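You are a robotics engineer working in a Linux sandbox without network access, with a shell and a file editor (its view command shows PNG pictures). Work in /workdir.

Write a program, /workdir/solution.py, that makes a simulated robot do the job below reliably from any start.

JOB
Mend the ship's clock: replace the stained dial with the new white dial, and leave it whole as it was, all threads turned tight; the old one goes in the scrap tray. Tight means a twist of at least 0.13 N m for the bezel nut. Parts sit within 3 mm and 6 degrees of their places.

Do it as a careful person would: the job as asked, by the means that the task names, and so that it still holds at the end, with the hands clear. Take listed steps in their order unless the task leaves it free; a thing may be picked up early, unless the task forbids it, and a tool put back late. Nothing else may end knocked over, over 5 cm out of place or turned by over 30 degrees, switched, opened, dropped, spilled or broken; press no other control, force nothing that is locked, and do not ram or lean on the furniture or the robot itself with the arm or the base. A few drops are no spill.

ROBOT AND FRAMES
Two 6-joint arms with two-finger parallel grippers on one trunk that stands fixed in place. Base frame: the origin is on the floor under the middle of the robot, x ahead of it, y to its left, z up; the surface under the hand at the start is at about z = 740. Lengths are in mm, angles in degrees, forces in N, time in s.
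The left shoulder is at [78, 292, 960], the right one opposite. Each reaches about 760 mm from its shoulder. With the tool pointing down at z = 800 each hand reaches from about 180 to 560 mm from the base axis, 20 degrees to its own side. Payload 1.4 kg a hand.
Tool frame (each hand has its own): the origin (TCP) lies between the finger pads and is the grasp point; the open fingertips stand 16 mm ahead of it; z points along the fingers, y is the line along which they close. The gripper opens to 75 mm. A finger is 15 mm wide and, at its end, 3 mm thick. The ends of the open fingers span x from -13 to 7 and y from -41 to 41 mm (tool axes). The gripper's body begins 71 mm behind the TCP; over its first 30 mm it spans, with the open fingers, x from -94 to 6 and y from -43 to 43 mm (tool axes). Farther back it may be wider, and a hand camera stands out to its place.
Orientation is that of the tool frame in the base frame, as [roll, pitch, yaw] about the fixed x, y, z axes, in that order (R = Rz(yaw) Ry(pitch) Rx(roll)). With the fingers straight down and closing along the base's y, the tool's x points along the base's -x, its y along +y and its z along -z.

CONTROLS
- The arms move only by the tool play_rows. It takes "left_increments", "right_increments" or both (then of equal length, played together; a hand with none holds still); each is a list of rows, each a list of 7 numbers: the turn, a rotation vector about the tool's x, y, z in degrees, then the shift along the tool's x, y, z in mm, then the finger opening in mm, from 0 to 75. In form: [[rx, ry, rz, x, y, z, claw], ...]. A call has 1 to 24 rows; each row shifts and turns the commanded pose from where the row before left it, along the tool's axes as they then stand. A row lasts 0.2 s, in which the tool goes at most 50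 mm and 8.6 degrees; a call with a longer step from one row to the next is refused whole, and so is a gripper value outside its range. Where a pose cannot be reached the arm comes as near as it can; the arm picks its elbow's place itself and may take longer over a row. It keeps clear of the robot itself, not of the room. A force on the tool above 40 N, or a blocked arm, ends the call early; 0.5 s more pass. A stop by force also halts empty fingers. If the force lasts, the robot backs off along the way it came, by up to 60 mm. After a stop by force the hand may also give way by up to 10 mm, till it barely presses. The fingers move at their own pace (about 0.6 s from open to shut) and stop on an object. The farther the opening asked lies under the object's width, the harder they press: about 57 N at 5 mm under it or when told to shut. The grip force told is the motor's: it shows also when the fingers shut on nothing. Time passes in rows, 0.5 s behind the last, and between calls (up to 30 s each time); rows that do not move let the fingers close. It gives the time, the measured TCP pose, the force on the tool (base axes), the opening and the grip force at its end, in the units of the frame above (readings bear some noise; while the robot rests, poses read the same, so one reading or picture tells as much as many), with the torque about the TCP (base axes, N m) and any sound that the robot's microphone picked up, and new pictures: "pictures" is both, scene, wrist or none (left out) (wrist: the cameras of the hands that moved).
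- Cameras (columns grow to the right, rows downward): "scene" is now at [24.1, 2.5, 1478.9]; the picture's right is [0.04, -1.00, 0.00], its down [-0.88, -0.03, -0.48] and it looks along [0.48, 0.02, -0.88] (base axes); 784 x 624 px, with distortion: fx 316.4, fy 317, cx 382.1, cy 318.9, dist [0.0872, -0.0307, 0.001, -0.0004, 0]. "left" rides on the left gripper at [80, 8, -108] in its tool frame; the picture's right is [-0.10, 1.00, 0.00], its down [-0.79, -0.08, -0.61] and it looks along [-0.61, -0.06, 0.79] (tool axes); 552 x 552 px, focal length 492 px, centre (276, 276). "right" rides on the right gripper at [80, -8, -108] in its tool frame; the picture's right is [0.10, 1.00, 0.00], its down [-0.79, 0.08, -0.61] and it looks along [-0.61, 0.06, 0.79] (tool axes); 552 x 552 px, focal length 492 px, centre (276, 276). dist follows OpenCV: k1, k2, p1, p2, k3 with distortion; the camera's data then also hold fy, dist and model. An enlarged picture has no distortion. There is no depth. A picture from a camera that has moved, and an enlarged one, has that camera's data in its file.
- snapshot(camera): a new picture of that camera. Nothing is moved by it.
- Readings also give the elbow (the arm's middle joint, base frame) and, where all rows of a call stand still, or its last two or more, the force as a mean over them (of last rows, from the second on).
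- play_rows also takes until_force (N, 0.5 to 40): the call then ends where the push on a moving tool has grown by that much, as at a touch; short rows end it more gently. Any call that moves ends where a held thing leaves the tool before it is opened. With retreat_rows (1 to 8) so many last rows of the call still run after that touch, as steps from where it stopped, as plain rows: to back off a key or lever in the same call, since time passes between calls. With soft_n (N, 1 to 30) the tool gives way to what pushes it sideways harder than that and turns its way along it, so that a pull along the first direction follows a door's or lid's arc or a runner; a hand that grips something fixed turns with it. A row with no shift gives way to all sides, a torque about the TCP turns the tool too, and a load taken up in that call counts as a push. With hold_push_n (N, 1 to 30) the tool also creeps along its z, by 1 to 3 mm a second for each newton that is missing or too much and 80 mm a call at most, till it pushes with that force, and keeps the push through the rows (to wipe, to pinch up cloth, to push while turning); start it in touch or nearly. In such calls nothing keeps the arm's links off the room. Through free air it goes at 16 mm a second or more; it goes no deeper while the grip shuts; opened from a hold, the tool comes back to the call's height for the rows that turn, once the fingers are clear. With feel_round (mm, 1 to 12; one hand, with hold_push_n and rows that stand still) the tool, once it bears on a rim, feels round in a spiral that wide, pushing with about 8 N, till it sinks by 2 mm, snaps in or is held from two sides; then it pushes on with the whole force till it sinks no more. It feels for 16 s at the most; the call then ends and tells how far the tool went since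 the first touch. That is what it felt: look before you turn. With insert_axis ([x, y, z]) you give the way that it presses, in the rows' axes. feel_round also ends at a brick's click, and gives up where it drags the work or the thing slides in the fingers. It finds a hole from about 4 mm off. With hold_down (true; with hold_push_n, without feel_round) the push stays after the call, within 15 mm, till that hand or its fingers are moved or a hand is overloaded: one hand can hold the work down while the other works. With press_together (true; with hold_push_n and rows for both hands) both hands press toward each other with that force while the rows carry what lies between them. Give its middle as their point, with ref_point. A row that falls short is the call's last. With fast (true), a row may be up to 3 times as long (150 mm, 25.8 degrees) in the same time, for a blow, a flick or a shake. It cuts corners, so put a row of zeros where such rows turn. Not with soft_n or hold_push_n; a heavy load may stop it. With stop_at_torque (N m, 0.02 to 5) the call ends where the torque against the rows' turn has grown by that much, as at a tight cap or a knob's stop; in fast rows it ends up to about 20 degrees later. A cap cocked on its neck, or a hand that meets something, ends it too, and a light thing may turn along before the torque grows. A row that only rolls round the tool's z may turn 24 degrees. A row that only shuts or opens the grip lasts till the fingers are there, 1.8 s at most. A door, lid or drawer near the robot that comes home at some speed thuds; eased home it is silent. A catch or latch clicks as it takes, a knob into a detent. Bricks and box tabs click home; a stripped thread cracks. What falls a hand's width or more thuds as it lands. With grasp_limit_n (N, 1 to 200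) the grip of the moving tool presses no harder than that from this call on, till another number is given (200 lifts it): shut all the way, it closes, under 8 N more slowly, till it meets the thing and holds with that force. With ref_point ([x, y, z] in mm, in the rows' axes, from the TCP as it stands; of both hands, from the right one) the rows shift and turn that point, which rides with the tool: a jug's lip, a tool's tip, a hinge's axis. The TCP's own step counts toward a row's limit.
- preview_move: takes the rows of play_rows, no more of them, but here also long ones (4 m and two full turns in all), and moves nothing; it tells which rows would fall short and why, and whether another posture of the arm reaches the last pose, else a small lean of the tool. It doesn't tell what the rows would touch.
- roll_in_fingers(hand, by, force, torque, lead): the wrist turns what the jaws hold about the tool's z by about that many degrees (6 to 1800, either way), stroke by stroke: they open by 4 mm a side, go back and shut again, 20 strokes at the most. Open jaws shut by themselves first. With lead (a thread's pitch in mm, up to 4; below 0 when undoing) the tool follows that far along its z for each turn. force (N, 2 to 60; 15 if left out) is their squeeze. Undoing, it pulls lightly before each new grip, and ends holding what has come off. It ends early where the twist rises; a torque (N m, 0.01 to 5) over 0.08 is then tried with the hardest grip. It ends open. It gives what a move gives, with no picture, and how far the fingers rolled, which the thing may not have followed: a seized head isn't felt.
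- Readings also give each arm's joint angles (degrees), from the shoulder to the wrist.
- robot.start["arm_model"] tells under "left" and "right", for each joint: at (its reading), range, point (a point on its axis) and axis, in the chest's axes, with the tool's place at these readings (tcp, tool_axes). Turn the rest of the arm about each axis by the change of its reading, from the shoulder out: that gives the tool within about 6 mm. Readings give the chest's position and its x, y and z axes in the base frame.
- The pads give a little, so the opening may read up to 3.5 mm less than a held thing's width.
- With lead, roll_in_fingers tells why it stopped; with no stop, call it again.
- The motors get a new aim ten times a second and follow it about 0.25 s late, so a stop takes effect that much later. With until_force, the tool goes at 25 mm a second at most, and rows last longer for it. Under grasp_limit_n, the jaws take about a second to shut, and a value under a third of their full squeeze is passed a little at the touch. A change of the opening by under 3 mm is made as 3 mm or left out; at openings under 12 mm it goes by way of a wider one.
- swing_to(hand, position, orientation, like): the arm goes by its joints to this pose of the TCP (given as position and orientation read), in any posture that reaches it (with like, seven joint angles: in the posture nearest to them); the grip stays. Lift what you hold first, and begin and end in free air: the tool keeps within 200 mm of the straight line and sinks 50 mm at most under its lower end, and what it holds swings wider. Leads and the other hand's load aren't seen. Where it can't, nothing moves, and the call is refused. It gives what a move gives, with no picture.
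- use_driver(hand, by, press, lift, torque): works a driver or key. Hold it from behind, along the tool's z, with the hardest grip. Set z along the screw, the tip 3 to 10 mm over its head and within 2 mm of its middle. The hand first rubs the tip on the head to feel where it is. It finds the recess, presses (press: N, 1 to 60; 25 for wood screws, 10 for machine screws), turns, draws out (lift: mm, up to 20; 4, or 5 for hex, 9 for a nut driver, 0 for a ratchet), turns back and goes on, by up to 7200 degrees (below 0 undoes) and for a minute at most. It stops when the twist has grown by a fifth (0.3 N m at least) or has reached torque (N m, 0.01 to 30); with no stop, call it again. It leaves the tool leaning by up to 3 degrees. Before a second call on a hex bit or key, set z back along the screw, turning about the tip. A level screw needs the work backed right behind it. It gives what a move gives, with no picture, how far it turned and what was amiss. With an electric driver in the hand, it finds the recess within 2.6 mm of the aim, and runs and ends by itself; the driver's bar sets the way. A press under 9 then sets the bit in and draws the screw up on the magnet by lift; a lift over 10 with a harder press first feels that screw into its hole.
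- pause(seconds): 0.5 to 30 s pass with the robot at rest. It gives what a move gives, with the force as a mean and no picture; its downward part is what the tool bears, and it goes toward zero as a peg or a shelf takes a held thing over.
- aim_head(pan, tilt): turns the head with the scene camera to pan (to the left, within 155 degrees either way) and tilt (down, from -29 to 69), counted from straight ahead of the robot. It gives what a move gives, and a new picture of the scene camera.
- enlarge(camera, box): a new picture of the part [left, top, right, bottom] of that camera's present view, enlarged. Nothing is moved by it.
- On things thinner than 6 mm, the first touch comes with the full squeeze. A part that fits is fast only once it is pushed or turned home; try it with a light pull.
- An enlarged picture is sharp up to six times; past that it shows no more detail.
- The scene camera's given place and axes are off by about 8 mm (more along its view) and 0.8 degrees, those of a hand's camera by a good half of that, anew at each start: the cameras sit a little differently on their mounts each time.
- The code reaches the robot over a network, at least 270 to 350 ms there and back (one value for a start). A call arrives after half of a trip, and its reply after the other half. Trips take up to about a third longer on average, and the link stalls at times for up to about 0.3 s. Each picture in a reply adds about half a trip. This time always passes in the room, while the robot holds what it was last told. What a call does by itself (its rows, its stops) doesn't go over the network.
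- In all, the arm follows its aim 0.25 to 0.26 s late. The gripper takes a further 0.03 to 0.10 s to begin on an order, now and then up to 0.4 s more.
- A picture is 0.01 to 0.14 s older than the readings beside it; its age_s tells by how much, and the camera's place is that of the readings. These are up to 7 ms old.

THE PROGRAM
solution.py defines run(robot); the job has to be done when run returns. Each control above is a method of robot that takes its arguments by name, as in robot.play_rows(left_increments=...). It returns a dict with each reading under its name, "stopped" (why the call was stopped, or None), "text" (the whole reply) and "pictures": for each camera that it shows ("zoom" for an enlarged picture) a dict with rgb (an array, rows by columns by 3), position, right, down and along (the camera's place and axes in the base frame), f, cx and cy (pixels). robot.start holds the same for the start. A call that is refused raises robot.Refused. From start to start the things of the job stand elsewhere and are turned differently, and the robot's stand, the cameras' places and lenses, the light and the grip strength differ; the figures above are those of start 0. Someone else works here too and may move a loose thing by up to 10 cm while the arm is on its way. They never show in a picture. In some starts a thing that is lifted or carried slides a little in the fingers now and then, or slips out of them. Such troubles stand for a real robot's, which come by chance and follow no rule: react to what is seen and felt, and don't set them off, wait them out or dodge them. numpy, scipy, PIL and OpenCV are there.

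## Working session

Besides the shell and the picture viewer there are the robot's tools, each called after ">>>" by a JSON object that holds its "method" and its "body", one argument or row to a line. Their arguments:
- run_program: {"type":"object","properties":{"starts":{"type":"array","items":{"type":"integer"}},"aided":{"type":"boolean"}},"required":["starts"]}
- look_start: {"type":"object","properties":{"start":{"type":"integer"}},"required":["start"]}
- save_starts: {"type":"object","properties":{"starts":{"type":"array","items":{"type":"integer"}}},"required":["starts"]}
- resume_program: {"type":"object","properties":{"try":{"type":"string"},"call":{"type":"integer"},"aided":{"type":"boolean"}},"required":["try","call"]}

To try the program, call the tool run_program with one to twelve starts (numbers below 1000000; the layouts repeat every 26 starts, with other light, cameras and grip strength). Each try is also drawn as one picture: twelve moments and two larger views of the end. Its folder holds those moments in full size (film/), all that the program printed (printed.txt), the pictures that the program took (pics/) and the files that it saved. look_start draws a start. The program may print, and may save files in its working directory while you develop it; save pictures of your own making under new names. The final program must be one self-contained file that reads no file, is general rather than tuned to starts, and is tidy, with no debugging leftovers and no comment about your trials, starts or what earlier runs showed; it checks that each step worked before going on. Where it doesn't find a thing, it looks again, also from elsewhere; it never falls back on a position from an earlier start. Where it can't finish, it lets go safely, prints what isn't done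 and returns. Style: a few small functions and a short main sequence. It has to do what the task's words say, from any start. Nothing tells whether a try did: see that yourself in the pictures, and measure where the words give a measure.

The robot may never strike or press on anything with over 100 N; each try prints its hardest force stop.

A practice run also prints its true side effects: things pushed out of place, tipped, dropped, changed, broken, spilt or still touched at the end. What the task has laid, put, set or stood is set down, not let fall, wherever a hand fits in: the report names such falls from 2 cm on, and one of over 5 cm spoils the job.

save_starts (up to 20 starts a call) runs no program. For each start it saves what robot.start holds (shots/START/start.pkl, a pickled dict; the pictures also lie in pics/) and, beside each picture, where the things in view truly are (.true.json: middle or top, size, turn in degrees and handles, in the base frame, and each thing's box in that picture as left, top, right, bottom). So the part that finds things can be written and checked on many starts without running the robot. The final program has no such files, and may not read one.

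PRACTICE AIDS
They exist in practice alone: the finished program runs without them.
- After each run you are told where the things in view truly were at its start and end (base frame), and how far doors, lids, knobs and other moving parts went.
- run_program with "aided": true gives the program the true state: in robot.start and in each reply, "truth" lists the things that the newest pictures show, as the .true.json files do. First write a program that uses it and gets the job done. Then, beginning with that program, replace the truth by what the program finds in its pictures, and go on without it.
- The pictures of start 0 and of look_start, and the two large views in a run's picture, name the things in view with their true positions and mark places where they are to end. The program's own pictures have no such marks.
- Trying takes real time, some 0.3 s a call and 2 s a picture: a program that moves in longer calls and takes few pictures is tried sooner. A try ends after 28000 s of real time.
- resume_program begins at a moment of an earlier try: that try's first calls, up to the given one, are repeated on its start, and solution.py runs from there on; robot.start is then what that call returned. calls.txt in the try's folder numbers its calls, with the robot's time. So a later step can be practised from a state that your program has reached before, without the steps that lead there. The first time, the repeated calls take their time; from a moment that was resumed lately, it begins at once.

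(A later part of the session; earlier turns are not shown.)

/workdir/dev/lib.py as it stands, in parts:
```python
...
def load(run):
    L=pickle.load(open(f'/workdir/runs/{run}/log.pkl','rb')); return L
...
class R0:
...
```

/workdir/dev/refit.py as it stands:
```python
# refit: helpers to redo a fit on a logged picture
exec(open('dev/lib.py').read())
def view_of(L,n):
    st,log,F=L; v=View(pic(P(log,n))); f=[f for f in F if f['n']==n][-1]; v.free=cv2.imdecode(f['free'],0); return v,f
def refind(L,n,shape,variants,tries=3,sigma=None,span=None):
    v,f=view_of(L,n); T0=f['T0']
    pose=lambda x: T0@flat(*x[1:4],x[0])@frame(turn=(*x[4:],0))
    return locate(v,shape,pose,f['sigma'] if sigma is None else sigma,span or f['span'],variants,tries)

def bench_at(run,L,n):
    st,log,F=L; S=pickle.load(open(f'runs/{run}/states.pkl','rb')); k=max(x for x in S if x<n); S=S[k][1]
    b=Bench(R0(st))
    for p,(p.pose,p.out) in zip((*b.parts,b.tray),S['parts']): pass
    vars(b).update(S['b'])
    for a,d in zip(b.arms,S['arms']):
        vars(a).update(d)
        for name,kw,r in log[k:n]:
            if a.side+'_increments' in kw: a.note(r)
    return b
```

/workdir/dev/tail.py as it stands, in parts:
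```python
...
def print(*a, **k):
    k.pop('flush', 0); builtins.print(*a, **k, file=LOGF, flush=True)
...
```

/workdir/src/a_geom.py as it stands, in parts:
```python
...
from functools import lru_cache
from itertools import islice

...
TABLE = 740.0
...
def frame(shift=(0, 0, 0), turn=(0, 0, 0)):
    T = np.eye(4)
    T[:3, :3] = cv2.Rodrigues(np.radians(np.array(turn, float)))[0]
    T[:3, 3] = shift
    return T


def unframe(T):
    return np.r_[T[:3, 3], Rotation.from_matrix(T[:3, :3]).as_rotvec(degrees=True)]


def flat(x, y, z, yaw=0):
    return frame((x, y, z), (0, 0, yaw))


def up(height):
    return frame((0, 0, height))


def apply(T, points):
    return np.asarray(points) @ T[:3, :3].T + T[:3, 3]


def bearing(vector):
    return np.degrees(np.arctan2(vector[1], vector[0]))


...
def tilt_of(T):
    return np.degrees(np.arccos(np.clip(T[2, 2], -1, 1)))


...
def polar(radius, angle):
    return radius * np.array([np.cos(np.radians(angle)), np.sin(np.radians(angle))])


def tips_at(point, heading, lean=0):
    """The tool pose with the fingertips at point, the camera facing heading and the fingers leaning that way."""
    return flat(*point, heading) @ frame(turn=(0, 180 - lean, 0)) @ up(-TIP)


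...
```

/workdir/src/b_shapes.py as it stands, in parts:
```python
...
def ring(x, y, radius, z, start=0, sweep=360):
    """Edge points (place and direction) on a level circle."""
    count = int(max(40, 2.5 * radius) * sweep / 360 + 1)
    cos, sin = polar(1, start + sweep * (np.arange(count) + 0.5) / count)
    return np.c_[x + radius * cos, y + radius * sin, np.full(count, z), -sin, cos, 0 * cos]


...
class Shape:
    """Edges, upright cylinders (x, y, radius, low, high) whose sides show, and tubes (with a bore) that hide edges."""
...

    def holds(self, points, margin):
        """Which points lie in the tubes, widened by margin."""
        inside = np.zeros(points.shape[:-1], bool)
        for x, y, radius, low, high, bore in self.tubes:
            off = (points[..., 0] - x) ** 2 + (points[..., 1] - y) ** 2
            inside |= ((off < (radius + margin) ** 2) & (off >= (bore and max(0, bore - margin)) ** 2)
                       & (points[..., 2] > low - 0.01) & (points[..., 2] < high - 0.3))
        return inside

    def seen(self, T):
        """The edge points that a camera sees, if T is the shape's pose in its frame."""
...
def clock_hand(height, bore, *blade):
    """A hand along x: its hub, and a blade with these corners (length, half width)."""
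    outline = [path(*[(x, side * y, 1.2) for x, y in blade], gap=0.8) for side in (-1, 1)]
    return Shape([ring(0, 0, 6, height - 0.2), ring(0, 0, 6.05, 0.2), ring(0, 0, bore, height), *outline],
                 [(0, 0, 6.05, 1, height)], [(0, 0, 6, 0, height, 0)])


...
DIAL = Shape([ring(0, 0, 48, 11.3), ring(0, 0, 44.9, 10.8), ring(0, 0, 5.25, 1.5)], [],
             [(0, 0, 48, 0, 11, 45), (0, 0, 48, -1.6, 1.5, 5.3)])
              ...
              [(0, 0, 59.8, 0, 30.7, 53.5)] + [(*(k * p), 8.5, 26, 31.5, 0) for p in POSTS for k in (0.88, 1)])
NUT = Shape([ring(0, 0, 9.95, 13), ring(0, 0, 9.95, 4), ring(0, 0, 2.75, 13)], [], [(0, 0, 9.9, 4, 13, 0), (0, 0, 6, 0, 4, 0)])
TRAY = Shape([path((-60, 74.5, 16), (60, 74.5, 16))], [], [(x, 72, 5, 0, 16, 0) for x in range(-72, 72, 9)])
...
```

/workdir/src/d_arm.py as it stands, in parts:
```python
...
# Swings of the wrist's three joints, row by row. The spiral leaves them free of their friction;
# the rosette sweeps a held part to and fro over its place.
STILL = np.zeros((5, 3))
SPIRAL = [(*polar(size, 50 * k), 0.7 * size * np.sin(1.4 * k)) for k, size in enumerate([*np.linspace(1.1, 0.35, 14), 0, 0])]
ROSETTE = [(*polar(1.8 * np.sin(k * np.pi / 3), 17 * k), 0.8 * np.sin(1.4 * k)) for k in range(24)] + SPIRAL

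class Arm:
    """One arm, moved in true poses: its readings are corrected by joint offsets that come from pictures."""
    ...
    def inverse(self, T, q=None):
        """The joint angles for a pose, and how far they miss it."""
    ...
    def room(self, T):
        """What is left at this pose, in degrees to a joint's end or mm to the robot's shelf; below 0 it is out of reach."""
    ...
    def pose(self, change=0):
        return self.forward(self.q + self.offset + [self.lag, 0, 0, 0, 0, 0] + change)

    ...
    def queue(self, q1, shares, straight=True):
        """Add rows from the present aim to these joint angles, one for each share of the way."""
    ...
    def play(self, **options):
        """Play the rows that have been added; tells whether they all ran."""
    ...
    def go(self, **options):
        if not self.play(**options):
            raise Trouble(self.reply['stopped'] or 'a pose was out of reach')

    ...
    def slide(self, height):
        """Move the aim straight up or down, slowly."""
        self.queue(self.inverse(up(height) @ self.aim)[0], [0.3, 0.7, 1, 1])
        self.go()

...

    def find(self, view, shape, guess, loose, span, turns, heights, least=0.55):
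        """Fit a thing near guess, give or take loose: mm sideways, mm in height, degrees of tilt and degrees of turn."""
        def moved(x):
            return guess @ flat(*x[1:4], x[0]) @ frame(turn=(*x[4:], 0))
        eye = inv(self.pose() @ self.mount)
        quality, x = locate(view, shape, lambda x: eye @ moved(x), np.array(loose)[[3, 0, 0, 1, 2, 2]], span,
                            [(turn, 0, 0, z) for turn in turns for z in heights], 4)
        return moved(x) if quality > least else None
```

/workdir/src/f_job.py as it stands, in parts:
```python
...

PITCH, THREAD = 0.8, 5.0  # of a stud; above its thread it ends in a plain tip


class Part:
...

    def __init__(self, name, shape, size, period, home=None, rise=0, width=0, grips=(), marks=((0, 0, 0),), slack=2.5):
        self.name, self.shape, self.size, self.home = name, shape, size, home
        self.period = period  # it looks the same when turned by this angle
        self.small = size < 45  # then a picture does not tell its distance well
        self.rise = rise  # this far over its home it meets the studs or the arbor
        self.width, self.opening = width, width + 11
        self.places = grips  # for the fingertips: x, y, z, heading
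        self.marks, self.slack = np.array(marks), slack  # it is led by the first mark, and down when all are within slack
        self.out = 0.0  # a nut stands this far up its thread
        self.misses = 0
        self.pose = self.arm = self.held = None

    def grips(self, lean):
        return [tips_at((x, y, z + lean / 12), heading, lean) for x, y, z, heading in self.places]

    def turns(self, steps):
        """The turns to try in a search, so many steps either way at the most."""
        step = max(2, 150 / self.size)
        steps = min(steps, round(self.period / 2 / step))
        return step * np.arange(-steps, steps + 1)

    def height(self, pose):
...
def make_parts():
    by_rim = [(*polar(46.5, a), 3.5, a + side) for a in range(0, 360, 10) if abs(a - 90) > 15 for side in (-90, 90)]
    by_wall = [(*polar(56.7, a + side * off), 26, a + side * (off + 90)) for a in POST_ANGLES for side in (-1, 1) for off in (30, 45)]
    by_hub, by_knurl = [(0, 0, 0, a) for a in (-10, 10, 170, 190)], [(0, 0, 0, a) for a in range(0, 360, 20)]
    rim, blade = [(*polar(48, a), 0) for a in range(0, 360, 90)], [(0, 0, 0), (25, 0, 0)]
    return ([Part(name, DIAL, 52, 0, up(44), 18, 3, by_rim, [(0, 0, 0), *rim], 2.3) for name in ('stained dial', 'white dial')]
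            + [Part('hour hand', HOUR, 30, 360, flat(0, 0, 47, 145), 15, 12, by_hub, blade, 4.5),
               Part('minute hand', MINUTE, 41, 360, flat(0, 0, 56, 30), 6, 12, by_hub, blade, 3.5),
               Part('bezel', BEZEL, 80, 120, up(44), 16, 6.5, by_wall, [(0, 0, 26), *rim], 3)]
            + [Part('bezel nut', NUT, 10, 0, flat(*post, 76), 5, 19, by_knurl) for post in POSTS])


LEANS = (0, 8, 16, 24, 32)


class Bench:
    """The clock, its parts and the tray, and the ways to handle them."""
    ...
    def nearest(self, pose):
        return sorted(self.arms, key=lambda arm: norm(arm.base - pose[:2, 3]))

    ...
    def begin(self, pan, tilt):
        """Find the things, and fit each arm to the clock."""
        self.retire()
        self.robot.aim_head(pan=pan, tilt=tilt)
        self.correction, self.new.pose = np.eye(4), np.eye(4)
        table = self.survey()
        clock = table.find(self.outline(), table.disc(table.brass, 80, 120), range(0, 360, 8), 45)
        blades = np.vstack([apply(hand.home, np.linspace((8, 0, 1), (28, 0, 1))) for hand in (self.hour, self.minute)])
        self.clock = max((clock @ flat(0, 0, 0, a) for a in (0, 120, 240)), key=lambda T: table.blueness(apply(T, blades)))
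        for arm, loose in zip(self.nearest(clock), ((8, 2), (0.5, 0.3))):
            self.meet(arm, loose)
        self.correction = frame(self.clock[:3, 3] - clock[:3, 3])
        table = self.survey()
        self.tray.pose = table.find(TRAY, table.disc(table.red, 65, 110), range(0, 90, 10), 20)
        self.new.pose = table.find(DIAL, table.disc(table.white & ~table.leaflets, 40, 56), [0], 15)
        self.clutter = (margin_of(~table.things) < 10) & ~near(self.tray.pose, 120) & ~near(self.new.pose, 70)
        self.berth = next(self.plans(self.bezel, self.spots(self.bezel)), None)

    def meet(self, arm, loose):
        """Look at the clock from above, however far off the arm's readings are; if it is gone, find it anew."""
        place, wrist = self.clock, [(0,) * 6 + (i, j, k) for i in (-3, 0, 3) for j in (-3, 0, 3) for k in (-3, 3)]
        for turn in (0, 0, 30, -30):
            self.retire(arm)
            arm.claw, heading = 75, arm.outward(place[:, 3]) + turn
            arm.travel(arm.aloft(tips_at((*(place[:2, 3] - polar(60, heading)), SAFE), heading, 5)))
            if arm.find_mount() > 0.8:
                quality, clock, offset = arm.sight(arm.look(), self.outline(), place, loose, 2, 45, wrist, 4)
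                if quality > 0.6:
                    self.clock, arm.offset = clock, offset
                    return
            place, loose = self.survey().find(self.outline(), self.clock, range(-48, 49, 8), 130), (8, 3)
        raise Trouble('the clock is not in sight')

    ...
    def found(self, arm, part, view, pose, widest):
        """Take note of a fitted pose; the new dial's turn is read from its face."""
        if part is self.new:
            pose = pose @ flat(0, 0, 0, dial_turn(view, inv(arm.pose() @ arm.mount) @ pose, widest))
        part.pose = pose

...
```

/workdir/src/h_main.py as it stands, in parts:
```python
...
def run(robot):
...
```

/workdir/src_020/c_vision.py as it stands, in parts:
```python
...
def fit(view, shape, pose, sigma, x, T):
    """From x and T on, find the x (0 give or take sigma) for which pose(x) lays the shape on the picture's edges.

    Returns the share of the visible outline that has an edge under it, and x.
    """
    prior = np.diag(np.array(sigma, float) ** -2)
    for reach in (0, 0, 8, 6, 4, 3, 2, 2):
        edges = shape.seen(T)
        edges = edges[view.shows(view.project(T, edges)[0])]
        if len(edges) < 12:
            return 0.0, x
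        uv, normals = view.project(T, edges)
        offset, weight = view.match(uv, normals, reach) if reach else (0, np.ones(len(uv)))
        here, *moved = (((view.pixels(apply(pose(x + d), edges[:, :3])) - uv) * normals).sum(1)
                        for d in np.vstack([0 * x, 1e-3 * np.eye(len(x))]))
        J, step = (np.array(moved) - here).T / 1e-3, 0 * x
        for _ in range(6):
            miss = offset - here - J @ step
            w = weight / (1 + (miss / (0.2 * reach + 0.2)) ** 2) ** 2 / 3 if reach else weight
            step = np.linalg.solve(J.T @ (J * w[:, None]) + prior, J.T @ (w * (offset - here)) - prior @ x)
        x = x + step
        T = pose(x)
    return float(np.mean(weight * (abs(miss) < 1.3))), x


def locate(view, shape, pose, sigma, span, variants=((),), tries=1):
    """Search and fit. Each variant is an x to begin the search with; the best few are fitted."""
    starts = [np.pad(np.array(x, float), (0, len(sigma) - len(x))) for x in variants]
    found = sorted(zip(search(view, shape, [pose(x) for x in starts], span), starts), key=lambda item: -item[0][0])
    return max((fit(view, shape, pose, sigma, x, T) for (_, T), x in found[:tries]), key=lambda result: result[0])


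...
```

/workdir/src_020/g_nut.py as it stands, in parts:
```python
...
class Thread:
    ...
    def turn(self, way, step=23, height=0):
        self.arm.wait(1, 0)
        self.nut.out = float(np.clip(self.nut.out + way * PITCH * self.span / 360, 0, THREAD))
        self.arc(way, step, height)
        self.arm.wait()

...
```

View /workdir/tmp/b.png

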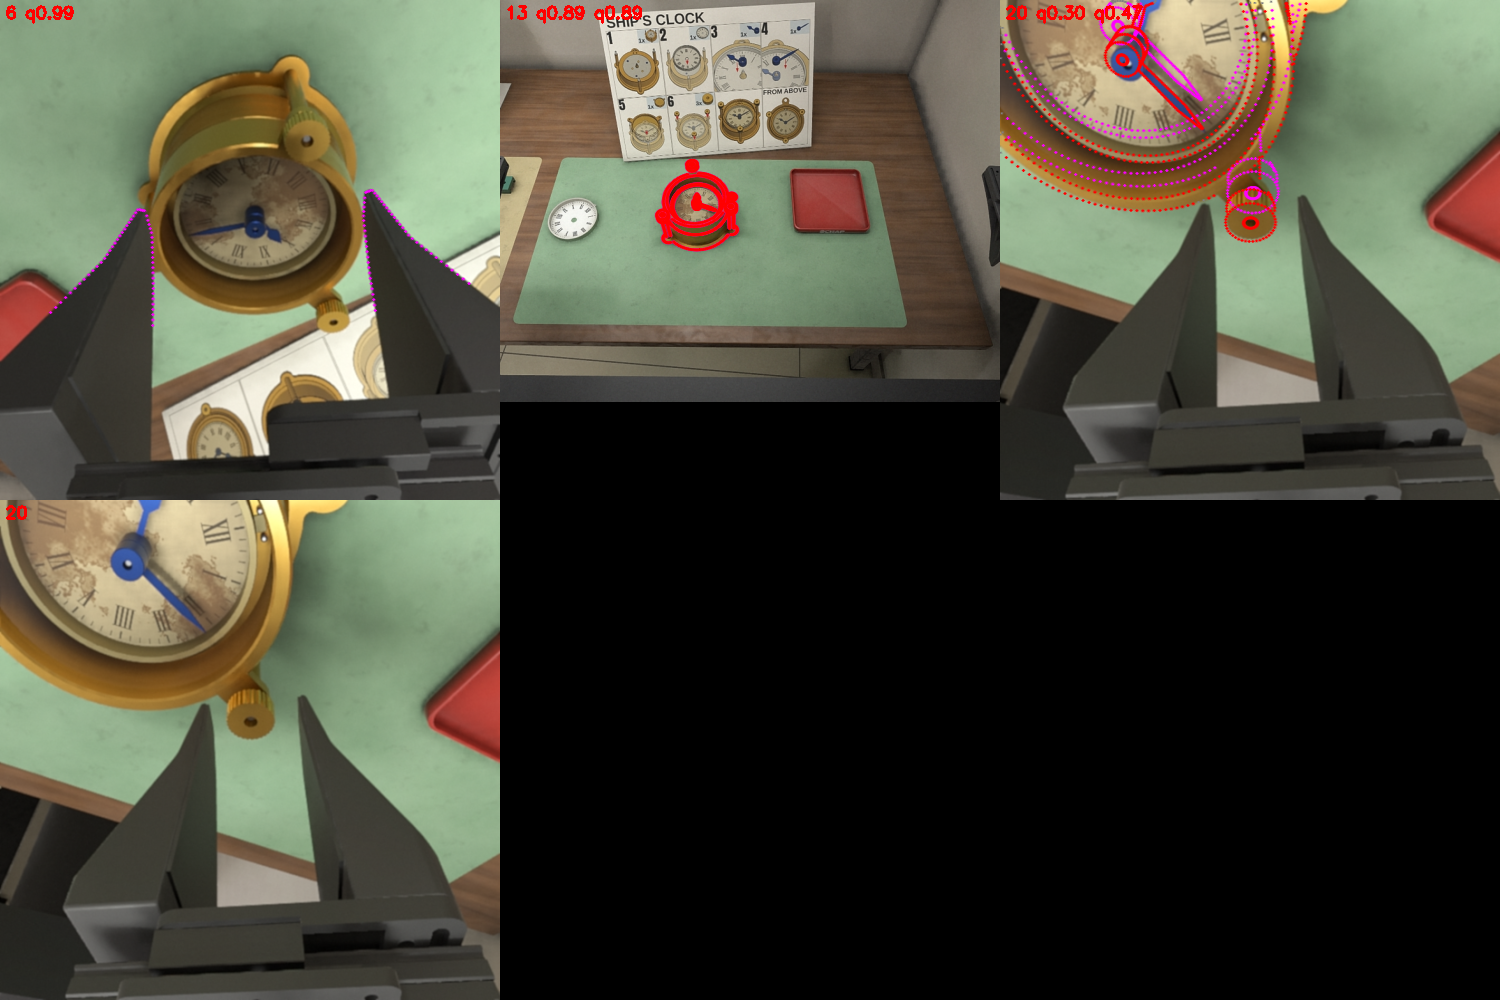

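View /workdir/tmp/a.png

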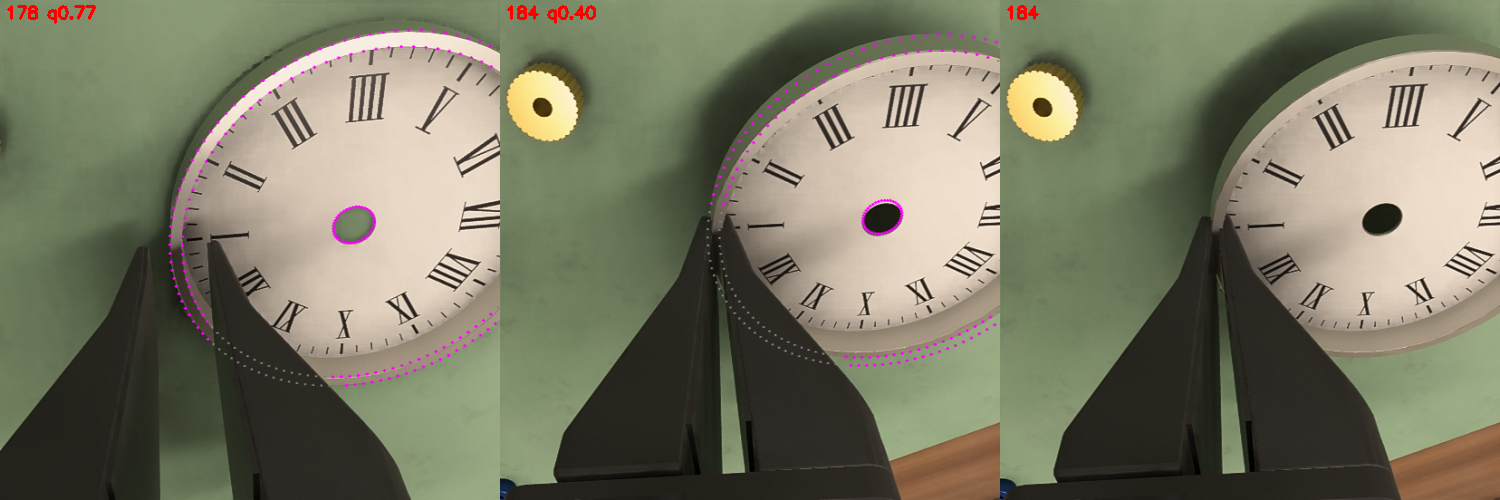

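```bash
cd /workdir && cat dev/lib.py; nproc; cat > dev/t4.py <<'EOF'
exec(open('dev/refit.py').read())
from multiprocessing import Pool
tub=DIAL.tubes
A=DIAL
Bs=Shape([ring(0,0,48,11.3),ring(0,0,44.9,10.8),ring(0,0,5.25,1.5),ring(0,0,48.05,0.2)],[],tub)
C=Shape([ring(0,0,48,11.3),ring(0,0,44.9,10.8),ring(0,0,5.25,1.5),ring(0,0,48.05,0.2),ring(0,0,44.9,1.6)],[],tub)
def job_(run):
    L=load(run); out=[]
    for f in L[2]:
        if len(f['sigma'])==6 and len(f['uv'])==len(DIAL.seen(f['T'])) and len(f['uv'])>200 and f['sigma'][2]!=6:
            h={6:(-5,0,5,10),1.5:(0,-3,3),4:(0,3,6,9)}[f['sigma'][3]]
            s='%s %d s%.1f'%(run[4:],f['n'],f['sigma'][3])
            for sh in (A,Bs,C):
                q,x=refind(L,f['n'],sh,[(0,0,0,z) for z in h],4); s+=' | q%.2f %5.1f %5.1f %5.1f %4.1f %4.1f'%(q,*x[1:])
            out.append(s)
    return out
with Pool(4) as p:
    for o in p.map(job_,['021_start4','021_start8','021_start17','021_start6']): print('\n'.join(o))
EOF
python dev/t4.py
```

```text
import glob,pickle,sys
exec(''.join(open(f).read() for f in sorted(glob.glob('/workdir/src/[a-y]_*.py'))))
np.set_printoptions(precision=2, suppress=True, linewidth=190)
def load(run):
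    L=pickle.load(open(f'/workdir/runs/{run}/log.pkl','rb')); return L
def pic(p): return dict(p,rgb=cv2.imdecode(p['rgb'],1))
class R0:
    def __init__(s,st): s.start=st
def rect(p,T,z,c=(0,0),half=50,px=800,grid=10):
    v=View(pic(p)); s=(np.arange(px)+.5)/px*2*half-half; X,Y=np.meshgrid(c[0]+s,c[1]-s)
    uv=v.pixels(apply(T,np.dstack([X,Y,0*X+z]))).astype(np.float32); im=cv2.remap(v.rgb,uv,None,cv2.INTER_CUBIC)[...,::-1].copy()
    for g in np.arange(-200,200,grid):
        a=int((g-c[0]+half)/2/half*px); b=int((c[1]-g+half)/2/half*px)
        for h in np.arange(-200,200,grid):
            b2=int((c[1]-h+half)/2/half*px)
            if 0<=a<px and 0<=b2<px: cv2.drawMarker(im,(a,b2),(0,0,255),0,7)
        if 0<=a<px: cv2.putText(im,'%g'%g,(a,12),0,.4,(0,0,255))
        if 0<=b<px: cv2.putText(im,'%g'%g,(0,b),0,.4,(0,0,255))
    return im
def P(log,n): return list(log[n-1][2]['pictures'].values())[0]
def FT(F,n): return [f for f in F if f['n']==n][-1]['T']
2
start4 161 s1.5 | q0.76  -0.7   0.2  -0.7 -0.8 -0.0 | q0.78  -0.8   0.2  -0.8 -0.7  0.0 | q0.80  -0.7   0.3  -0.2 -0.7  0.3
start4 165 s1.5 | q0.78   0.2  -0.0   0.4 -0.1  0.6 | q0.84  -0.2  -0.1  -0.1 -0.0  0.9 | q0.85  -0.3  -0.1  -0.2 -0.1  1.0
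start4 169 s6.0 | q0.80  -3.5   2.1   3.6  0.1 -0.1 | q0.78  -3.7   2.0   3.2  0.1  0.2 | q0.81  -3.8   2.1   3.2 -0.0  0.3
start4 174 s6.0 | q0.90   2.6  -7.3  -3.3  0.1 -0.0 | q0.85   2.7  -7.3  -3.4  0.0 -0.1 | q0.88   2.6  -7.2  -2.8  0.1 -0.3
start4 176 s6.0 | q0.74   2.9   1.1  -1.2 -0.1 -0.2 | q0.71   2.8   1.1  -1.3 -0.1 -0.1 | q0.74   2.8   1.1  -0.9 -0.1  0.3
start4 178 s6.0 | q0.77   1.0  -0.4  -0.5 -0.1 -0.5 | q0.71   0.6  -0.2  -1.2 -0.1 -0.0 | q0.72   0.7  -0.4  -0.6 -0.4  0.1
start4 184 s1.5 | q0.40   0.5   0.5   0.4 -0.2  0.2 | q0.51  -1.1   1.0   0.5 -1.9 -2.0 | q0.30   0.5   0.6   0.5 -0.2  0.2
start4 193 s6.0 | q0.87  -3.8  -0.9  -2.4  0.1  0.2 | q0.82  -3.8  -0.9  -2.5  0.1  0.2 | q0.84  -3.8  -1.0  -2.0  0.2  0.4
start4 195 s6.0 | q0.87   0.0  -0.1  -2.6  0.1  0.0 | q0.83   0.0  -0.1  -2.6  0.0  0.0 | q0.86   0.1  -0.2  -2.0  0.1  0.3
start4 197 s6.0 | q0.78   2.2  -0.0  -0.3 -0.1 -0.2 | q0.75   2.2  -0.0  -0.3 -0.1 -0.2 | q0.76   2.1  -0.0  -0.1  0.0  0.3
start4 199 s6.0 | q0.73   0.4   0.5  -0.2 -0.2 -0.3 | q0.69   0.0   0.7  -0.8 -0.2  0.1 | q0.73   0.1   0.6  -0.1 -0.2  0.2
start4 205 s1.5 | q0.79  -1.6   1.8   0.1  0.2 -0.5 | q0.82  -2.0   1.9  -0.4  0.1 -0.1 | q0.76  -2.0   2.0  -0.2  0.5  0.3
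start4 207 s1.5 | q0.82   0.0   0.1  -0.1 -0.2 -0.0 | q0.85  -0.5   0.2  -0.3  0.0  1.0 | q0.83  -0.4   0.3  -0.4  0.1  0.8
start4 210 s1.5 | q0.82   0.2   0.0   0.3 -0.1 -0.1 | q0.85  -0.5   0.1  -0.5 -0.1  0.7 | q0.84  -0.5   0.1  -0.5 -0.1  0.7
start4 213 s1.5 | q0.84  -0.0  -0.0   0.0 -0.1  0.0 | q0.86  -0.6   0.1  -0.7 -0.1  0.7 | q0.83  -0.6   0.1  -0.7 -0.1  0.7
start4 217 s1.5 | q0.82   0.0   0.0  -0.0  0.1 -0.1 | q0.88  -0.6   0.1  -0.7  0.0  0.7 | q0.86  -0.6   0.1  -0.7  0.0  0.7
start4 221 s1.5 | q0.79   0.0   0.0  -0.1  0.0 -0.0 | q0.84  -0.7   0.1  -1.1  0.0  0.6 | q0.82  -0.7   0.1  -0.8  0.0  0.8
start4 226 s4.0 | q0.84  -0.1   0.5   0.4 -0.5 -0.4 | q0.87  -0.4   0.6  -0.0 -0.7 -0.0 | q0.81  -0.4   0.6  -0.0 -0.6 -0.1
start8 164 s1.5 | q0.80   0.3   0.2  -0.1 -0.1  0.1 | q0.83   0.4   0.3  -0.3 -0.0  0.3 | q0.86   0.4   0.3  -0.3  0.1  0.3
start8 168 s1.5 | q0.91   0.0  -0.2   0.1  0.0  0.3 | q0.91   0.0  -0.0  -0.1  0.1  0.2 | q0.92   0.0   0.0  -0.1  0.2  0.1
start8 172 s6.0 | q0.79   0.2  -1.2   2.6 -0.1 -0.5 | q0.79   0.1  -1.2   2.5 -0.1 -0.5 | q0.81   0.2  -1.2   2.6 -0.1 -0.6
start8 177 s6.0 | q0.88   2.1   4.0  -2.9  0.3  0.3 | q0.85   2.2   4.0  -3.0  0.3  0.3 | q0.88   2.1   4.0  -2.6  0.2  0.1
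start8 179 s6.0 | q0.83  -0.9  -0.6  -2.5  0.4  0.6 | q0.78  -0.7  -0.7  -2.8  0.2  0.6 | q0.80  -0.6  -0.7  -3.0  0.4  0.2
start8 181 s6.0 | q0.77   0.3  -0.5  -2.7  0.7  0.5 | q0.77   0.3  -0.6  -2.7  0.7  0.6 | q0.70   0.3  -0.6  -2.4  0.4  0.5
start8 187 s1.5 | q0.81   3.3  -1.3   0.9 -2.1  0.3 | q0.82   3.1  -1.0   1.3 -1.7  0.2 | q0.80   3.1  -1.0   1.3 -1.7  0.3
start8 189 s1.5 | q0.74  -0.3   0.3   0.5  0.2  0.7 | q0.78  -0.4   0.5   0.7  0.4  0.7 | q0.77  -0.4   0.5   0.8  0.3  0.6
start8 192 s1.5 | q0.76  -0.2   0.5   0.6  0.7 -0.2 | q0.77   0.0   0.2   0.1  0.5 -0.3 | q0.78  -0.0   0.1   0.2  0.1 -0.0
start8 195 s1.5 | q0.77  -0.2   0.4   0.6  0.1  0.4 | q0.78   0.2  -0.2  -0.4 -0.1 -0.2 | q0.80   0.2  -0.3  -0.4 -0.6 -0.2
start8 199 s1.5 | q0.73   0.1  -0.0  -0.1 -0.0 -0.4 | q0.73   0.5  -0.9  -0.9 -0.9 -1.3 | q0.79   0.5  -0.8  -1.0 -0.7 -1.0
start8 203 s1.5 | q0.69   0.0  -0.1  -0.3 -0.1  0.1 | q0.69   0.5  -0.8  -0.7 -0.9 -0.7 | q0.74   0.4  -0.8  -1.0 -0.8 -0.4
start8 207 s1.5 | q0.67   0.2  -0.2   0.3 -0.7 -0.7 | q0.72   0.5  -0.7  -0.4 -1.0 -1.1 | q0.63   0.2  -0.6  -0.3 -0.8 -0.5
start8 212 s4.0 | q0.76  -0.4  -0.2   0.1  0.2 -0.3 | q0.77  -0.3  -0.3  -0.1  0.1 -0.3 | q0.74  -0.3  -0.3  -0.1  0.2 -0.2
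start17 182 s1.5 | q0.64   0.6  -0.0   0.2 -0.1 -0.3 | q0.69   0.3  -0.1  -0.0 -0.0 -0.2 | q0.71   0.0  -0.2  -0.1 -0.1 -0.1
start17 186 s1.5 | q0.82  -0.2  -0.2  -0.1 -0.1  0.0 | q0.85  -0.0  -0.2  -0.0 -0.1 -0.0 | q0.83   0.1  -0.1   0.1  0.1  0.0
start17 190 s6.0 | q0.80   0.2  -0.4   1.0  0.1 -0.7 | q0.82   0.4  -0.4   1.1  0.2 -0.7 | q0.84   0.5  -0.3   1.3  0.3 -0.7
start17 195 s6.0 | q0.89 -13.0  10.7   3.9  0.5  0.1 | q0.81 -13.0  10.7   3.8  0.5  0.1 | q0.79 -12.9  10.7   3.9  0.5 -0.3
start17 197 s6.0 | q0.78   0.3  -1.4   0.1 -0.3  0.4 | q0.73   0.3  -1.3   0.1 -0.3  0.4 | q0.75   0.2  -1.3   0.2 -0.0  0.5
start17 199 s6.0 | q0.68  -0.9  -0.2  -0.4 -0.5  0.3 | q0.67  -0.9  -0.1  -0.6 -0.4  0.3 | q0.61  -0.9  -0.1  -0.6 -0.4  0.4
start17 205 s1.5 | q0.65  -2.9   1.5   0.5  0.4 -0.6 | q0.67  -2.9   1.7   0.4  0.5 -0.5 | q0.59  -2.9   1.7   0.4  0.5 -0.5
start17 207 s1.5 | q0.73  -0.0   0.2  -0.2  0.0  0.2 | q0.76   0.0   0.1  -0.1 -0.0  0.2 | q0.69   0.0   0.1   0.3  0.2  0.3
start17 210 s1.5 | q0.72  -0.0   0.1  -0.1 -0.0  0.0 | q0.75   0.0  -0.0  -0.0 -0.1  0.1 | q0.68   0.1  -0.1   0.5  0.2  0.2
start17 213 s1.5 | q0.69  -0.0  -0.0   0.0 -0.0  0.1 | q0.73   0.0  -0.1   0.2 -0.2  0.0 | q0.69   0.1  -0.1   0.5  0.2  0.1
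start17 217 s1.5 | q0.65   0.1  -0.1   0.2 -0.2 -0.0 | q0.70   0.1  -0.1   0.1 -0.1  0.0 | q0.68   0.1  -0.1   0.5  0.2  0.1
start17 221 s1.5 | q0.64   0.1  -0.2   0.3 -0.1 -0.1 | q0.68  -0.0   0.0  -0.0  0.0  0.0 | q0.63   0.0  -0.1   0.5  0.3  0.1
start17 225 s1.5 | q0.64   0.2   0.1   0.2  0.3 -0.3 | q0.66  -0.0   0.2   0.4  0.2  0.5 | q0.63   0.1   0.3   0.4  0.7 -0.0
start17 230 s4.0 | q0.66   0.1   0.1   0.7  0.2 -0.4 | q0.70  -0.1   0.4   0.4  0.3 -0.1 | q0.66  -0.2   0.5   0.0  0.1  0.2
start6 198 s1.5 | q0.76  -0.2   0.7  -0.4  0.3 -0.3 | q0.79  -0.1   0.7  -0.2  0.2 -0.4 | q0.81  -0.2   0.6  -0.3  0.1 -0.3
start6 202 s1.5 | q0.85   0.1  -0.2  -0.2  0.1  0.3 | q0.86  -0.3  -0.1  -0.6  0.2  0.6 | q0.88  -0.3  -0.1  -0.6  0.3  0.7
start6 206 s6.0 | q0.82   0.6  -0.2   1.4  0.2 -0.4 | q0.83   0.4  -0.2   1.2  0.1 -0.2 | q0.83   0.4  -0.2   1.3  0.0 -0.1
start6 210 s6.0 | q0.92  -1.8   5.4  -4.5  0.0  0.2 | q0.87  -1.7   5.4  -4.5  0.0  0.1 | q0.85  -1.6   5.4  -4.4  0.1 -0.1
start6 212 s6.0 | q0.86  -0.2   0.2  -1.3 -0.1  0.4 | q0.79  -0.2   0.3  -1.4 -0.0  0.4 | q0.81  -0.2   0.4  -1.7  0.0  0.3
start6 214 s6.0 | q0.79  -0.7   0.0  -1.3 -0.6  0.2 | q0.72  -0.7   0.4  -1.5  0.0  0.5 | q0.73  -0.7   0.5  -1.7 -0.1  0.6
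start6 222 s6.0 | q0.91   5.5   0.1  -4.1  0.3  0.0 | q0.85   5.6   0.1  -4.2  0.2 -0.0 | q0.84   5.6   0.1  -4.0  0.1 -0.2
start6 224 s6.0 | q0.92   0.5  -0.5  -4.5  0.1  0.1 | q0.86   0.5  -0.5  -4.6  0.0  0.0 | q0.83   0.6  -0.5  -4.5  0.0 -0.2
start6 227 s6.0 | q0.84  -2.5  -9.0   2.2 -0.3 -0.0 | q0.77  -2.5  -9.0   2.3 -0.3  0.0 | q0.77  -2.5  -8.9   2.7 -0.5 -0.1
start6 229 s6.0 | q0.76  -1.7  -1.0   2.6 -0.2  0.3 | q0.74  -1.8  -1.1   2.6 -0.1  0.2 | q0.73  -1.8  -1.0   3.1 -0.3  0.1
start6 235 s1.5 | q0.79   2.2  -0.6   0.3 -0.5  0.5 | q0.83   2.1  -0.5   0.4 -0.3  0.4 | q0.77   2.2  -0.6   0.6 -0.5 -0.0
start6 237 s1.5 | q0.80  -0.0  -0.1   0.1  0.1 -0.2 | q0.82  -0.2   0.2   0.5  0.3 -0.0 | q0.83  -0.2   0.1   0.5 -0.0  0.2
start6 240 s1.5 | q0.82  -0.1   0.1   0.1  0.0  0.1 | q0.83  -0.2   0.3   0.4  0.2  0.3 | q0.84  -0.2   0.2   0.4 -0.0  0.4
start6 243 s1.5 | q0.82  -0.1   0.1   0.1  0.0  0.2 | q0.84  -0.1   0.2   0.3  0.1  0.3 | q0.82  -0.2   0.2   0.4 -0.1  0.4
start6 247 s1.5 | q0.73   0.2  -0.1   0.1 -0.6 -0.7 | q0.75   0.1  -0.0   0.2 -0.4 -0.7 | q0.80   0.0   0.1   0.1 -0.2 -0.5
start6 251 s1.5 | q0.67  -0.1   0.1   0.1  0.1  0.1 | q0.74  -0.1  -0.2  -0.2 -0.2  0.1 | q0.71  -0.2  -0.2  -0.2 -0.3  0.4
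start6 256 s4.0 | q0.76   0.3   0.3  -0.3 -0.4  0.2 | q0.76   0.3   0.2  -0.4 -0.5  0.2 | q0.73   0.3   0.2  -0.4 -0.5  0.2
```

```bash
cd /workdir && cat > dev/t5.py <<'EOF'
exec(open('dev/refit.py').read())
L=load('021_start4'); tub=DIAL.tubes
Bs=Shape([ring(0,0,48,11.3),ring(0,0,44.9,10.8),ring(0,0,5.25,1.5),ring(0,0,48.05,0.2)],[],tub)
for sh in (DIAL,Bs):
  t=time.time() if 0 else 0
  print(refind(L,184,sh,[(0,0,0,z,a,b) for z in (-9,-6,-3,0,3) for a in range(-12,13,4) for b in range(-12,13,4)],4,sigma=[6,3,3,6,8,8]))
EOF
python dev/t5.py
```

```text
(0.7042509691187241, array([-0.  , -0.85,  0.82, -0.91, -2.25, -4.13]))
(0.7387151893087284, array([-0.  , -1.12,  0.85, -1.26, -2.53, -3.9 ]))
```

```bash
cd /workdir && cat > dev/t6.py <<'EOF'
exec(open('dev/lib.py').read())
L=load('021_start4'); a=Arm(R0(L[0]),'left'); print(a.limits)
for lean in (-36,36):
  for z in (3,140):
    print('lean',lean,'z',z)
    for r in range(220,561,40):
        print(r,' '.join('%4.0f'%a.room(tips_at((*(a.base+polar(r,-20)),TABLE+z),-20+roll,lean)) for roll in range(-120,121,20)))
EOF
python dev/t6.py
```

```text
[[-148.  173.]
 [ -88.  118.]
 [   2.  175.]
 [ -88.   88.]
 [   2.  178.]
 [-118.  118.]]
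lean -36 z 3
220  -25   -2   34   38   30   25   23   25   30   38   49   38   23
260   12   36   45   33   23   17   15   17   23   33   45   45   29
300   26   49   41   26   15    8    6    8   15   26   41   49   26
340   21   45   36   19    5   -5   -9   -5    5   19   36   45   21
380   18   42   29    9   -2  -21  -28  -21   -2    9   29   42   18
420   15   40   21   -5  -35  -53  -58  -53  -35   -5   21   40   15
460   13   38    6  -35  -65  -83  -89  -83  -65  -35    6   38   13
500   11   28  -25  -66  -96 -114 -120 -114  -96  -66  -25   28   11
540    9   -3  -54  -98 -128 -146 -152 -146 -128  -98  -54   -3    9
lean -36 z 140
220   24   24   21   13    7    3    1    3    7   13   21   30   31
260   26   32   20    9    2   -3   -5   -3    2    9   20   32   32
300   26   32   17    5   -5  -11  -14  -11   -5    5   17   32   26
340   21   31   14   -1  -14  -26  -35  -26  -14   -1   14   31   21
380   18   28    9  -11  -11  -29  -35  -29  -11  -11    9   28   18
420   15   25    1  -14  -44  -61  -67  -61  -44  -14    1   25   15
460   13   19   -3  -45  -75  -93  -99  -93  -75  -45   -3   19   13
500   11   10  -34  -76 -106 -124 -130 -124 -106  -76  -34   10   11
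540    9  -13  -66 -108 -138 -156 -161 -156 -138 -108  -66  -13    9
lean 36 z 3
220  -22   -4   17   19    9  -22  -50  -60  -50  -22   17   -4  -22
260  -20   -1   21   27   18   12  -12  -22  -12   16   21   -1  -20
300  -19    1   23   36   27   21   19   16   25   36   23    1  -18
340  -17    2   25   46   36   30   28   30   36   46   25    2  -17
380  -16    4   27   52   46   40   38   40   46   52   27    4  -16
420  -16    5   28   53   57   50   48   50   57   53   28    5  -16
460  -15    6   29   54   63   62   59   62   63   54   29    6  -15
500  -28   -4   30   53   63   73   71   73   63   53   30   -4  -28
540  -58  -31    2   35   51   60   62   60   51   35    2  -31  -58
lean 36 z 140
220  -22   -4   17   35   28   23   21   23   28   33   17   -4  -22
260  -20   -1   21   42   33   28   26   28   33   38   21   -1  -20
300  -19    1   23   47   40   35   33   35   38   47   23    1  -18
340  -17    2   25   47   49   43   41   43   49   47   25    2  -17
380  -16    4   27   46   58   51   49   51   58   46   27    4  -16
420  -16    4   24   44   59   61   59   61   59   44   24    4  -16
460  -15   -7   18   40   56   66   69   66   56   40   18   -7  -15
500  -46  -20    8   34   52   63   66   63   52   34    8  -20  -46
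540  -76  -51  -17   18   39   49   52   49   39   18  -17  -51  -76
```

```bash
cd /workdir && rm -rf src_021 && cp -r src src_021 && python - <<'EOF'
import re
def sub(f,a,b,n=1):
    s=open('src/'+f).read(); assert s.count(a)>=1,(f,a); assert n!=1 or s.count(a)==1,(f,a,s.count(a)); open('src/'+f,'w').write(s.replace(a,b))
# geometry
sub('a_geom.py','''def up(height):''','''def attitude(T):
    return frame(-T[:3, 3]) @ T


def up(height):''')
# shapes
sub('b_shapes.py','''    def holds(self''','''    def lowest(self, T):
        return apply(T, self.edges[:, :3])[:, 2].min()

    def grounded(self, T):
        """T's attitude, with the shape's lowest point at height 0."""
        return up(-self.lowest(attitude(T))) @ attitude(T)

    def holds(self''')
sub('b_shapes.py','ring(0, 0, bore, height), *outline],','ring(0, 0, bore, height), ring(0, 0, bore, -0.1), *outline],')
sub('b_shapes.py','''NUT = Shape([ring(0, 0, 9.95, 13), ring(0, 0, 9.95, 4), ring(0, 0, 2.75, 13)], [], [(0, 0, 9.9, 4, 13, 0), (0, 0, 6, 0, 4, 0)])''',
'''NUT = Shape([ring(0, 0, radius, z) for radius, z in ((9.95, 13), (9.95, 4), (6, 0), (2.75, 13), (2.75, -0.1))],
            [(0, 0, 9.95, 4, 13)], [(0, 0, 9.9, 4, 13, 0), (0, 0, 6, 0, 4.3, 0)])''')
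# vision
sub('c_vision.py','''    Returns the share of the visible outline that has an edge under it, and x.''','''    Returns how clear an edge each visible point of the outline has under it, and x.''')
sub('c_vision.py','return 0.0, x','return np.zeros(1), x')
sub('c_vision.py','return float(np.mean(weight * (abs(miss) < 1.3))), x','return weight * (abs(miss) < 1.3), x')
sub('c_vision.py','''    """Search and fit. Each variant is an x to begin the search with; the best few are fitted."""''','''    """Search and fit; returns the share of the outline that fits, and x. Each variant is an x to begin the search with."""''')
sub('c_vision.py','''    return max((fit(view, shape, pose, sigma, x, T) for (_, T), x in found[:tries]), key=lambda result: result[0])''',
'''    fits = [(score, *fit(view, shape, pose, sigma, x, T)) for (score, T), x in found[:tries]]
    _, hits, x = max(fits, key=lambda item: item[0] * item[1].sum())
    return hits.mean(), x''')
# arm
sub('d_arm.py','''ROSETTE = [(*polar(1.8 * np.sin(k * np.pi / 3), 17 * k), 0.8 * np.sin(1.4 * k)) for k in range(24)] + SPIRAL''',
'''ROSETTES = [[(*polar(size * np.sin(k * np.pi / 3), 17 * k), 0.8 * np.sin(1.4 * k)) for k in range(24)] + SPIRAL for size in (1.2, 1.7)]''')
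sub('d_arm.py','# the rosette sweeps','# a rosette sweeps')
sub('d_arm.py','''        """Move the aim straight up or down, slowly."""
        self.queue(self.inverse(up(height) @ self.aim)[0], [0.3, 0.7, 1, 1])
        self.go()''','''        """Move the aim straight up or down, slowly; tells whether it has got there."""
        self.queue(self.inverse(up(height) @ self.aim)[0], [0.3, 0.7, 1, 1])
        return self.play()''')
sub('d_arm.py','''    def find(self, view, shape, guess, loose, span, turns, heights, least=0.55):
        """Fit a thing near guess, give or take loose: mm sideways, mm in height, degrees of tilt and degrees of turn."""
        def moved(x):
            return guess @ flat(*x[1:4], x[0]) @ frame(turn=(*x[4:], 0))
        eye = inv(self.pose() @ self.mount)
        quality, x = locate(view, shape, lambda x: eye @ moved(x), np.array(loose)[[3, 0, 0, 1, 2, 2]], span,
                            [(turn, 0, 0, z) for turn in turns for z in heights], 4)
        return moved(x) if quality > least else None
''','''    def find(self, view, shape, guess, loose, span, turns, heights=(0,), tilts=(0,)):
        """Fit a thing near guess, give or take loose: mm sideways, mm in height, degrees of tilt and degrees of turn.

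        Returns the fit's quality and the thing's pose.
        """
        def moved(x):
            return frame(guess[:3, 3] + x[1:4], (*x[4:], 0)) @ flat(0, 0, 0, x[0]) @ attitude(guess)
        eye = inv(self.pose() @ self.mount)
        quality, x = locate(view, shape, lambda x: eye @ moved(x), np.array(loose)[[3, 0, 0, 1, 2, 2]], span,
                            list(product(turns, [0], [0], heights, tilts, tilts)), 4)
        return quality, moved(x)
''')
sub('a_geom.py','from itertools import islice','from itertools import islice, product')

# parts
sub('f_job.py','''PITCH, THREAD = 0.8, 5.0  # of a stud; above its thread it ends in a plain tip
''','''PITCH, THREAD = 0.8, 5.0  # of a stud; above its thread it ends in a plain tip
SWING = 36  # the hand can lean this far either way before its body or its camera meets the table
''')
sub('f_job.py','''marks=((0, 0, 0),), slack=2.5):''','''marks=((0, 0, 0),), slack=2.5, falls=()):''')
sub('f_job.py','''        self.out = 0.0  # a nut stands this far up its thread
''','''        self.rests = [shape.grounded(frame(turn=(0, dip, 0)) @ frame(turn=(roll, 0, 0))) for roll, dip in falls]
        self.rest = None  # its height and attitude, where it has fallen and does not stand upright on the table
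        self.out = 0.0  # a nut stands this far up its thread
''')
sub('f_job.py','''    def grips(self, lean):
        return [tips_at((x, y, z + lean / 12), heading, lean) for x, y, z, heading in self.places]

    def turns(self, steps):
        """The turns to try in a search, so many steps either way at the most."""
        step = max(2, 150 / self.size)
        steps = min(steps, round(self.period / 2 / step))
        return step * np.arange(-steps, steps + 1)
''','''    def tumbled(self):
        return self.small and self.rest is not None and tilt_of(self.rest) > 35

    def grips(self, lean):
        if self.tumbled():
            return [inv(self.pose) @ tool for tool in self.across(self.pose, lean)]
        return [tips_at((x, y, z + lean / 12), heading, lean) for x, y, z, heading in self.places]

    def across(self, pose, lean):
        """Tool poses across a tumbled part. Leaning back, the hand faces the end that is to come up."""
        waist, ground, overturned = apply(pose, (0, 0, 9)), self.shape.lowest(pose), tilt_of(pose) > 160
        ahead = max(1, waist[2] - ground - 3) * np.tan(np.radians(lean))
        step = 30 if overturned and not self.period else 360 if lean < 0 else 180
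        return [tips_at((*(waist[:2] + polar(ahead, heading)), ground + abs(lean) / 12), heading, lean)
                for heading in bearing(pose[:2, 0 if overturned else 2]) + np.arange(0, 360, step)]

    def turns(self, steps, pose=np.eye(4)):
        """The turns to try in a search, so many steps either way at the most."""
        step, period = max(2, 150 / self.size), 360 if 35 < tilt_of(pose) < 160 else self.period
        steps = min(steps, round(period / 2 / step))
        return step * np.arange(-steps, steps + 1)
''')
sub('f_job.py','''    rim, blade = [(*polar(48, a), 0) for a in range(0, 360, 90)], [(0, 0, 0), (25, 0, 0)]
''','''    rim, blade = [(*polar(48, a), 0) for a in range(0, 360, 90)], [(0, 0, 0), (25, 0, 0)]
    hand_falls, nut_falls = [(0, 0), (180, 0), (90, 7), (-90, 7)], [(0, 0), (45, 0), (90, 0), (180, 0)]
''')
sub('f_job.py','by_hub, blade, 4.5)','by_hub, blade, 4.5, hand_falls)')
sub('f_job.py','by_hub, blade, 3.5)','by_hub, blade, 3.5, hand_falls)')
sub('f_job.py','5, 19, by_knurl) for','5, 19, by_knurl, falls=nut_falls) for')
sub('f_job.py','''LEANS = (0, 8, 16, 24, 32)


''','')

# the arms agree on the clock
sub('f_job.py','''        for arm, loose in zip(self.nearest(clock), ((8, 2), (0.5, 0.3))):
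            self.meet(arm, loose)
''','''        places = {arm: self.meet(arm, (8, 2)) for arm in self.nearest(clock)}
        first, second = places.values()
        self.clock = first @ frame(*np.split(unframe(inv(first) @ second) / 2, 2))
        for arm, place in places.items():
            arm.shift(self.clock @ inv(place))
''')
sub('f_job.py','''                    self.clock, arm.offset = clock, offset
                    return
''','''                    self.clock, arm.offset = clock, offset
                    return clock
''')
EOF
grep -n "def meet" -A16 src/f_job.py
```

```text
131:    def meet(self, arm, loose):
132-        """Look at the clock from above, however far off the arm's readings are; if it is gone, find it anew."""
133-        place, wrist = self.clock, [(0,) * 6 + (i, j, k) for i in (-3, 0, 3) for j in (-3, 0, 3) for k in (-3, 3)]
134-        for turn in (0, 0, 30, -30):
135-            self.retire(arm)
136-            arm.claw, heading = 75, arm.outward(place[:, 3]) + turn
137-            arm.travel(arm.aloft(tips_at((*(place[:2, 3] - polar(60, heading)), SAFE), heading, 5)))
138-            if arm.find_mount() > 0.8:
139-                quality, clock, offset = arm.sight(arm.look(), self.outline(), place, loose, 2, 45, wrist, 4)
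140-                if quality > 0.6:
141-                    self.clock, arm.offset = clock, offset
142-                    return clock
143-            place, loose = self.survey().find(self.outline(), self.clock, range(-48, 49, 8), 130), (8, 3)
144-        raise Trouble('the clock is not in sight')
145-
146-    def watch(self, arm):
147-        """Look at the clock; if the fit is poor, try whether it has slid or turned."""
```

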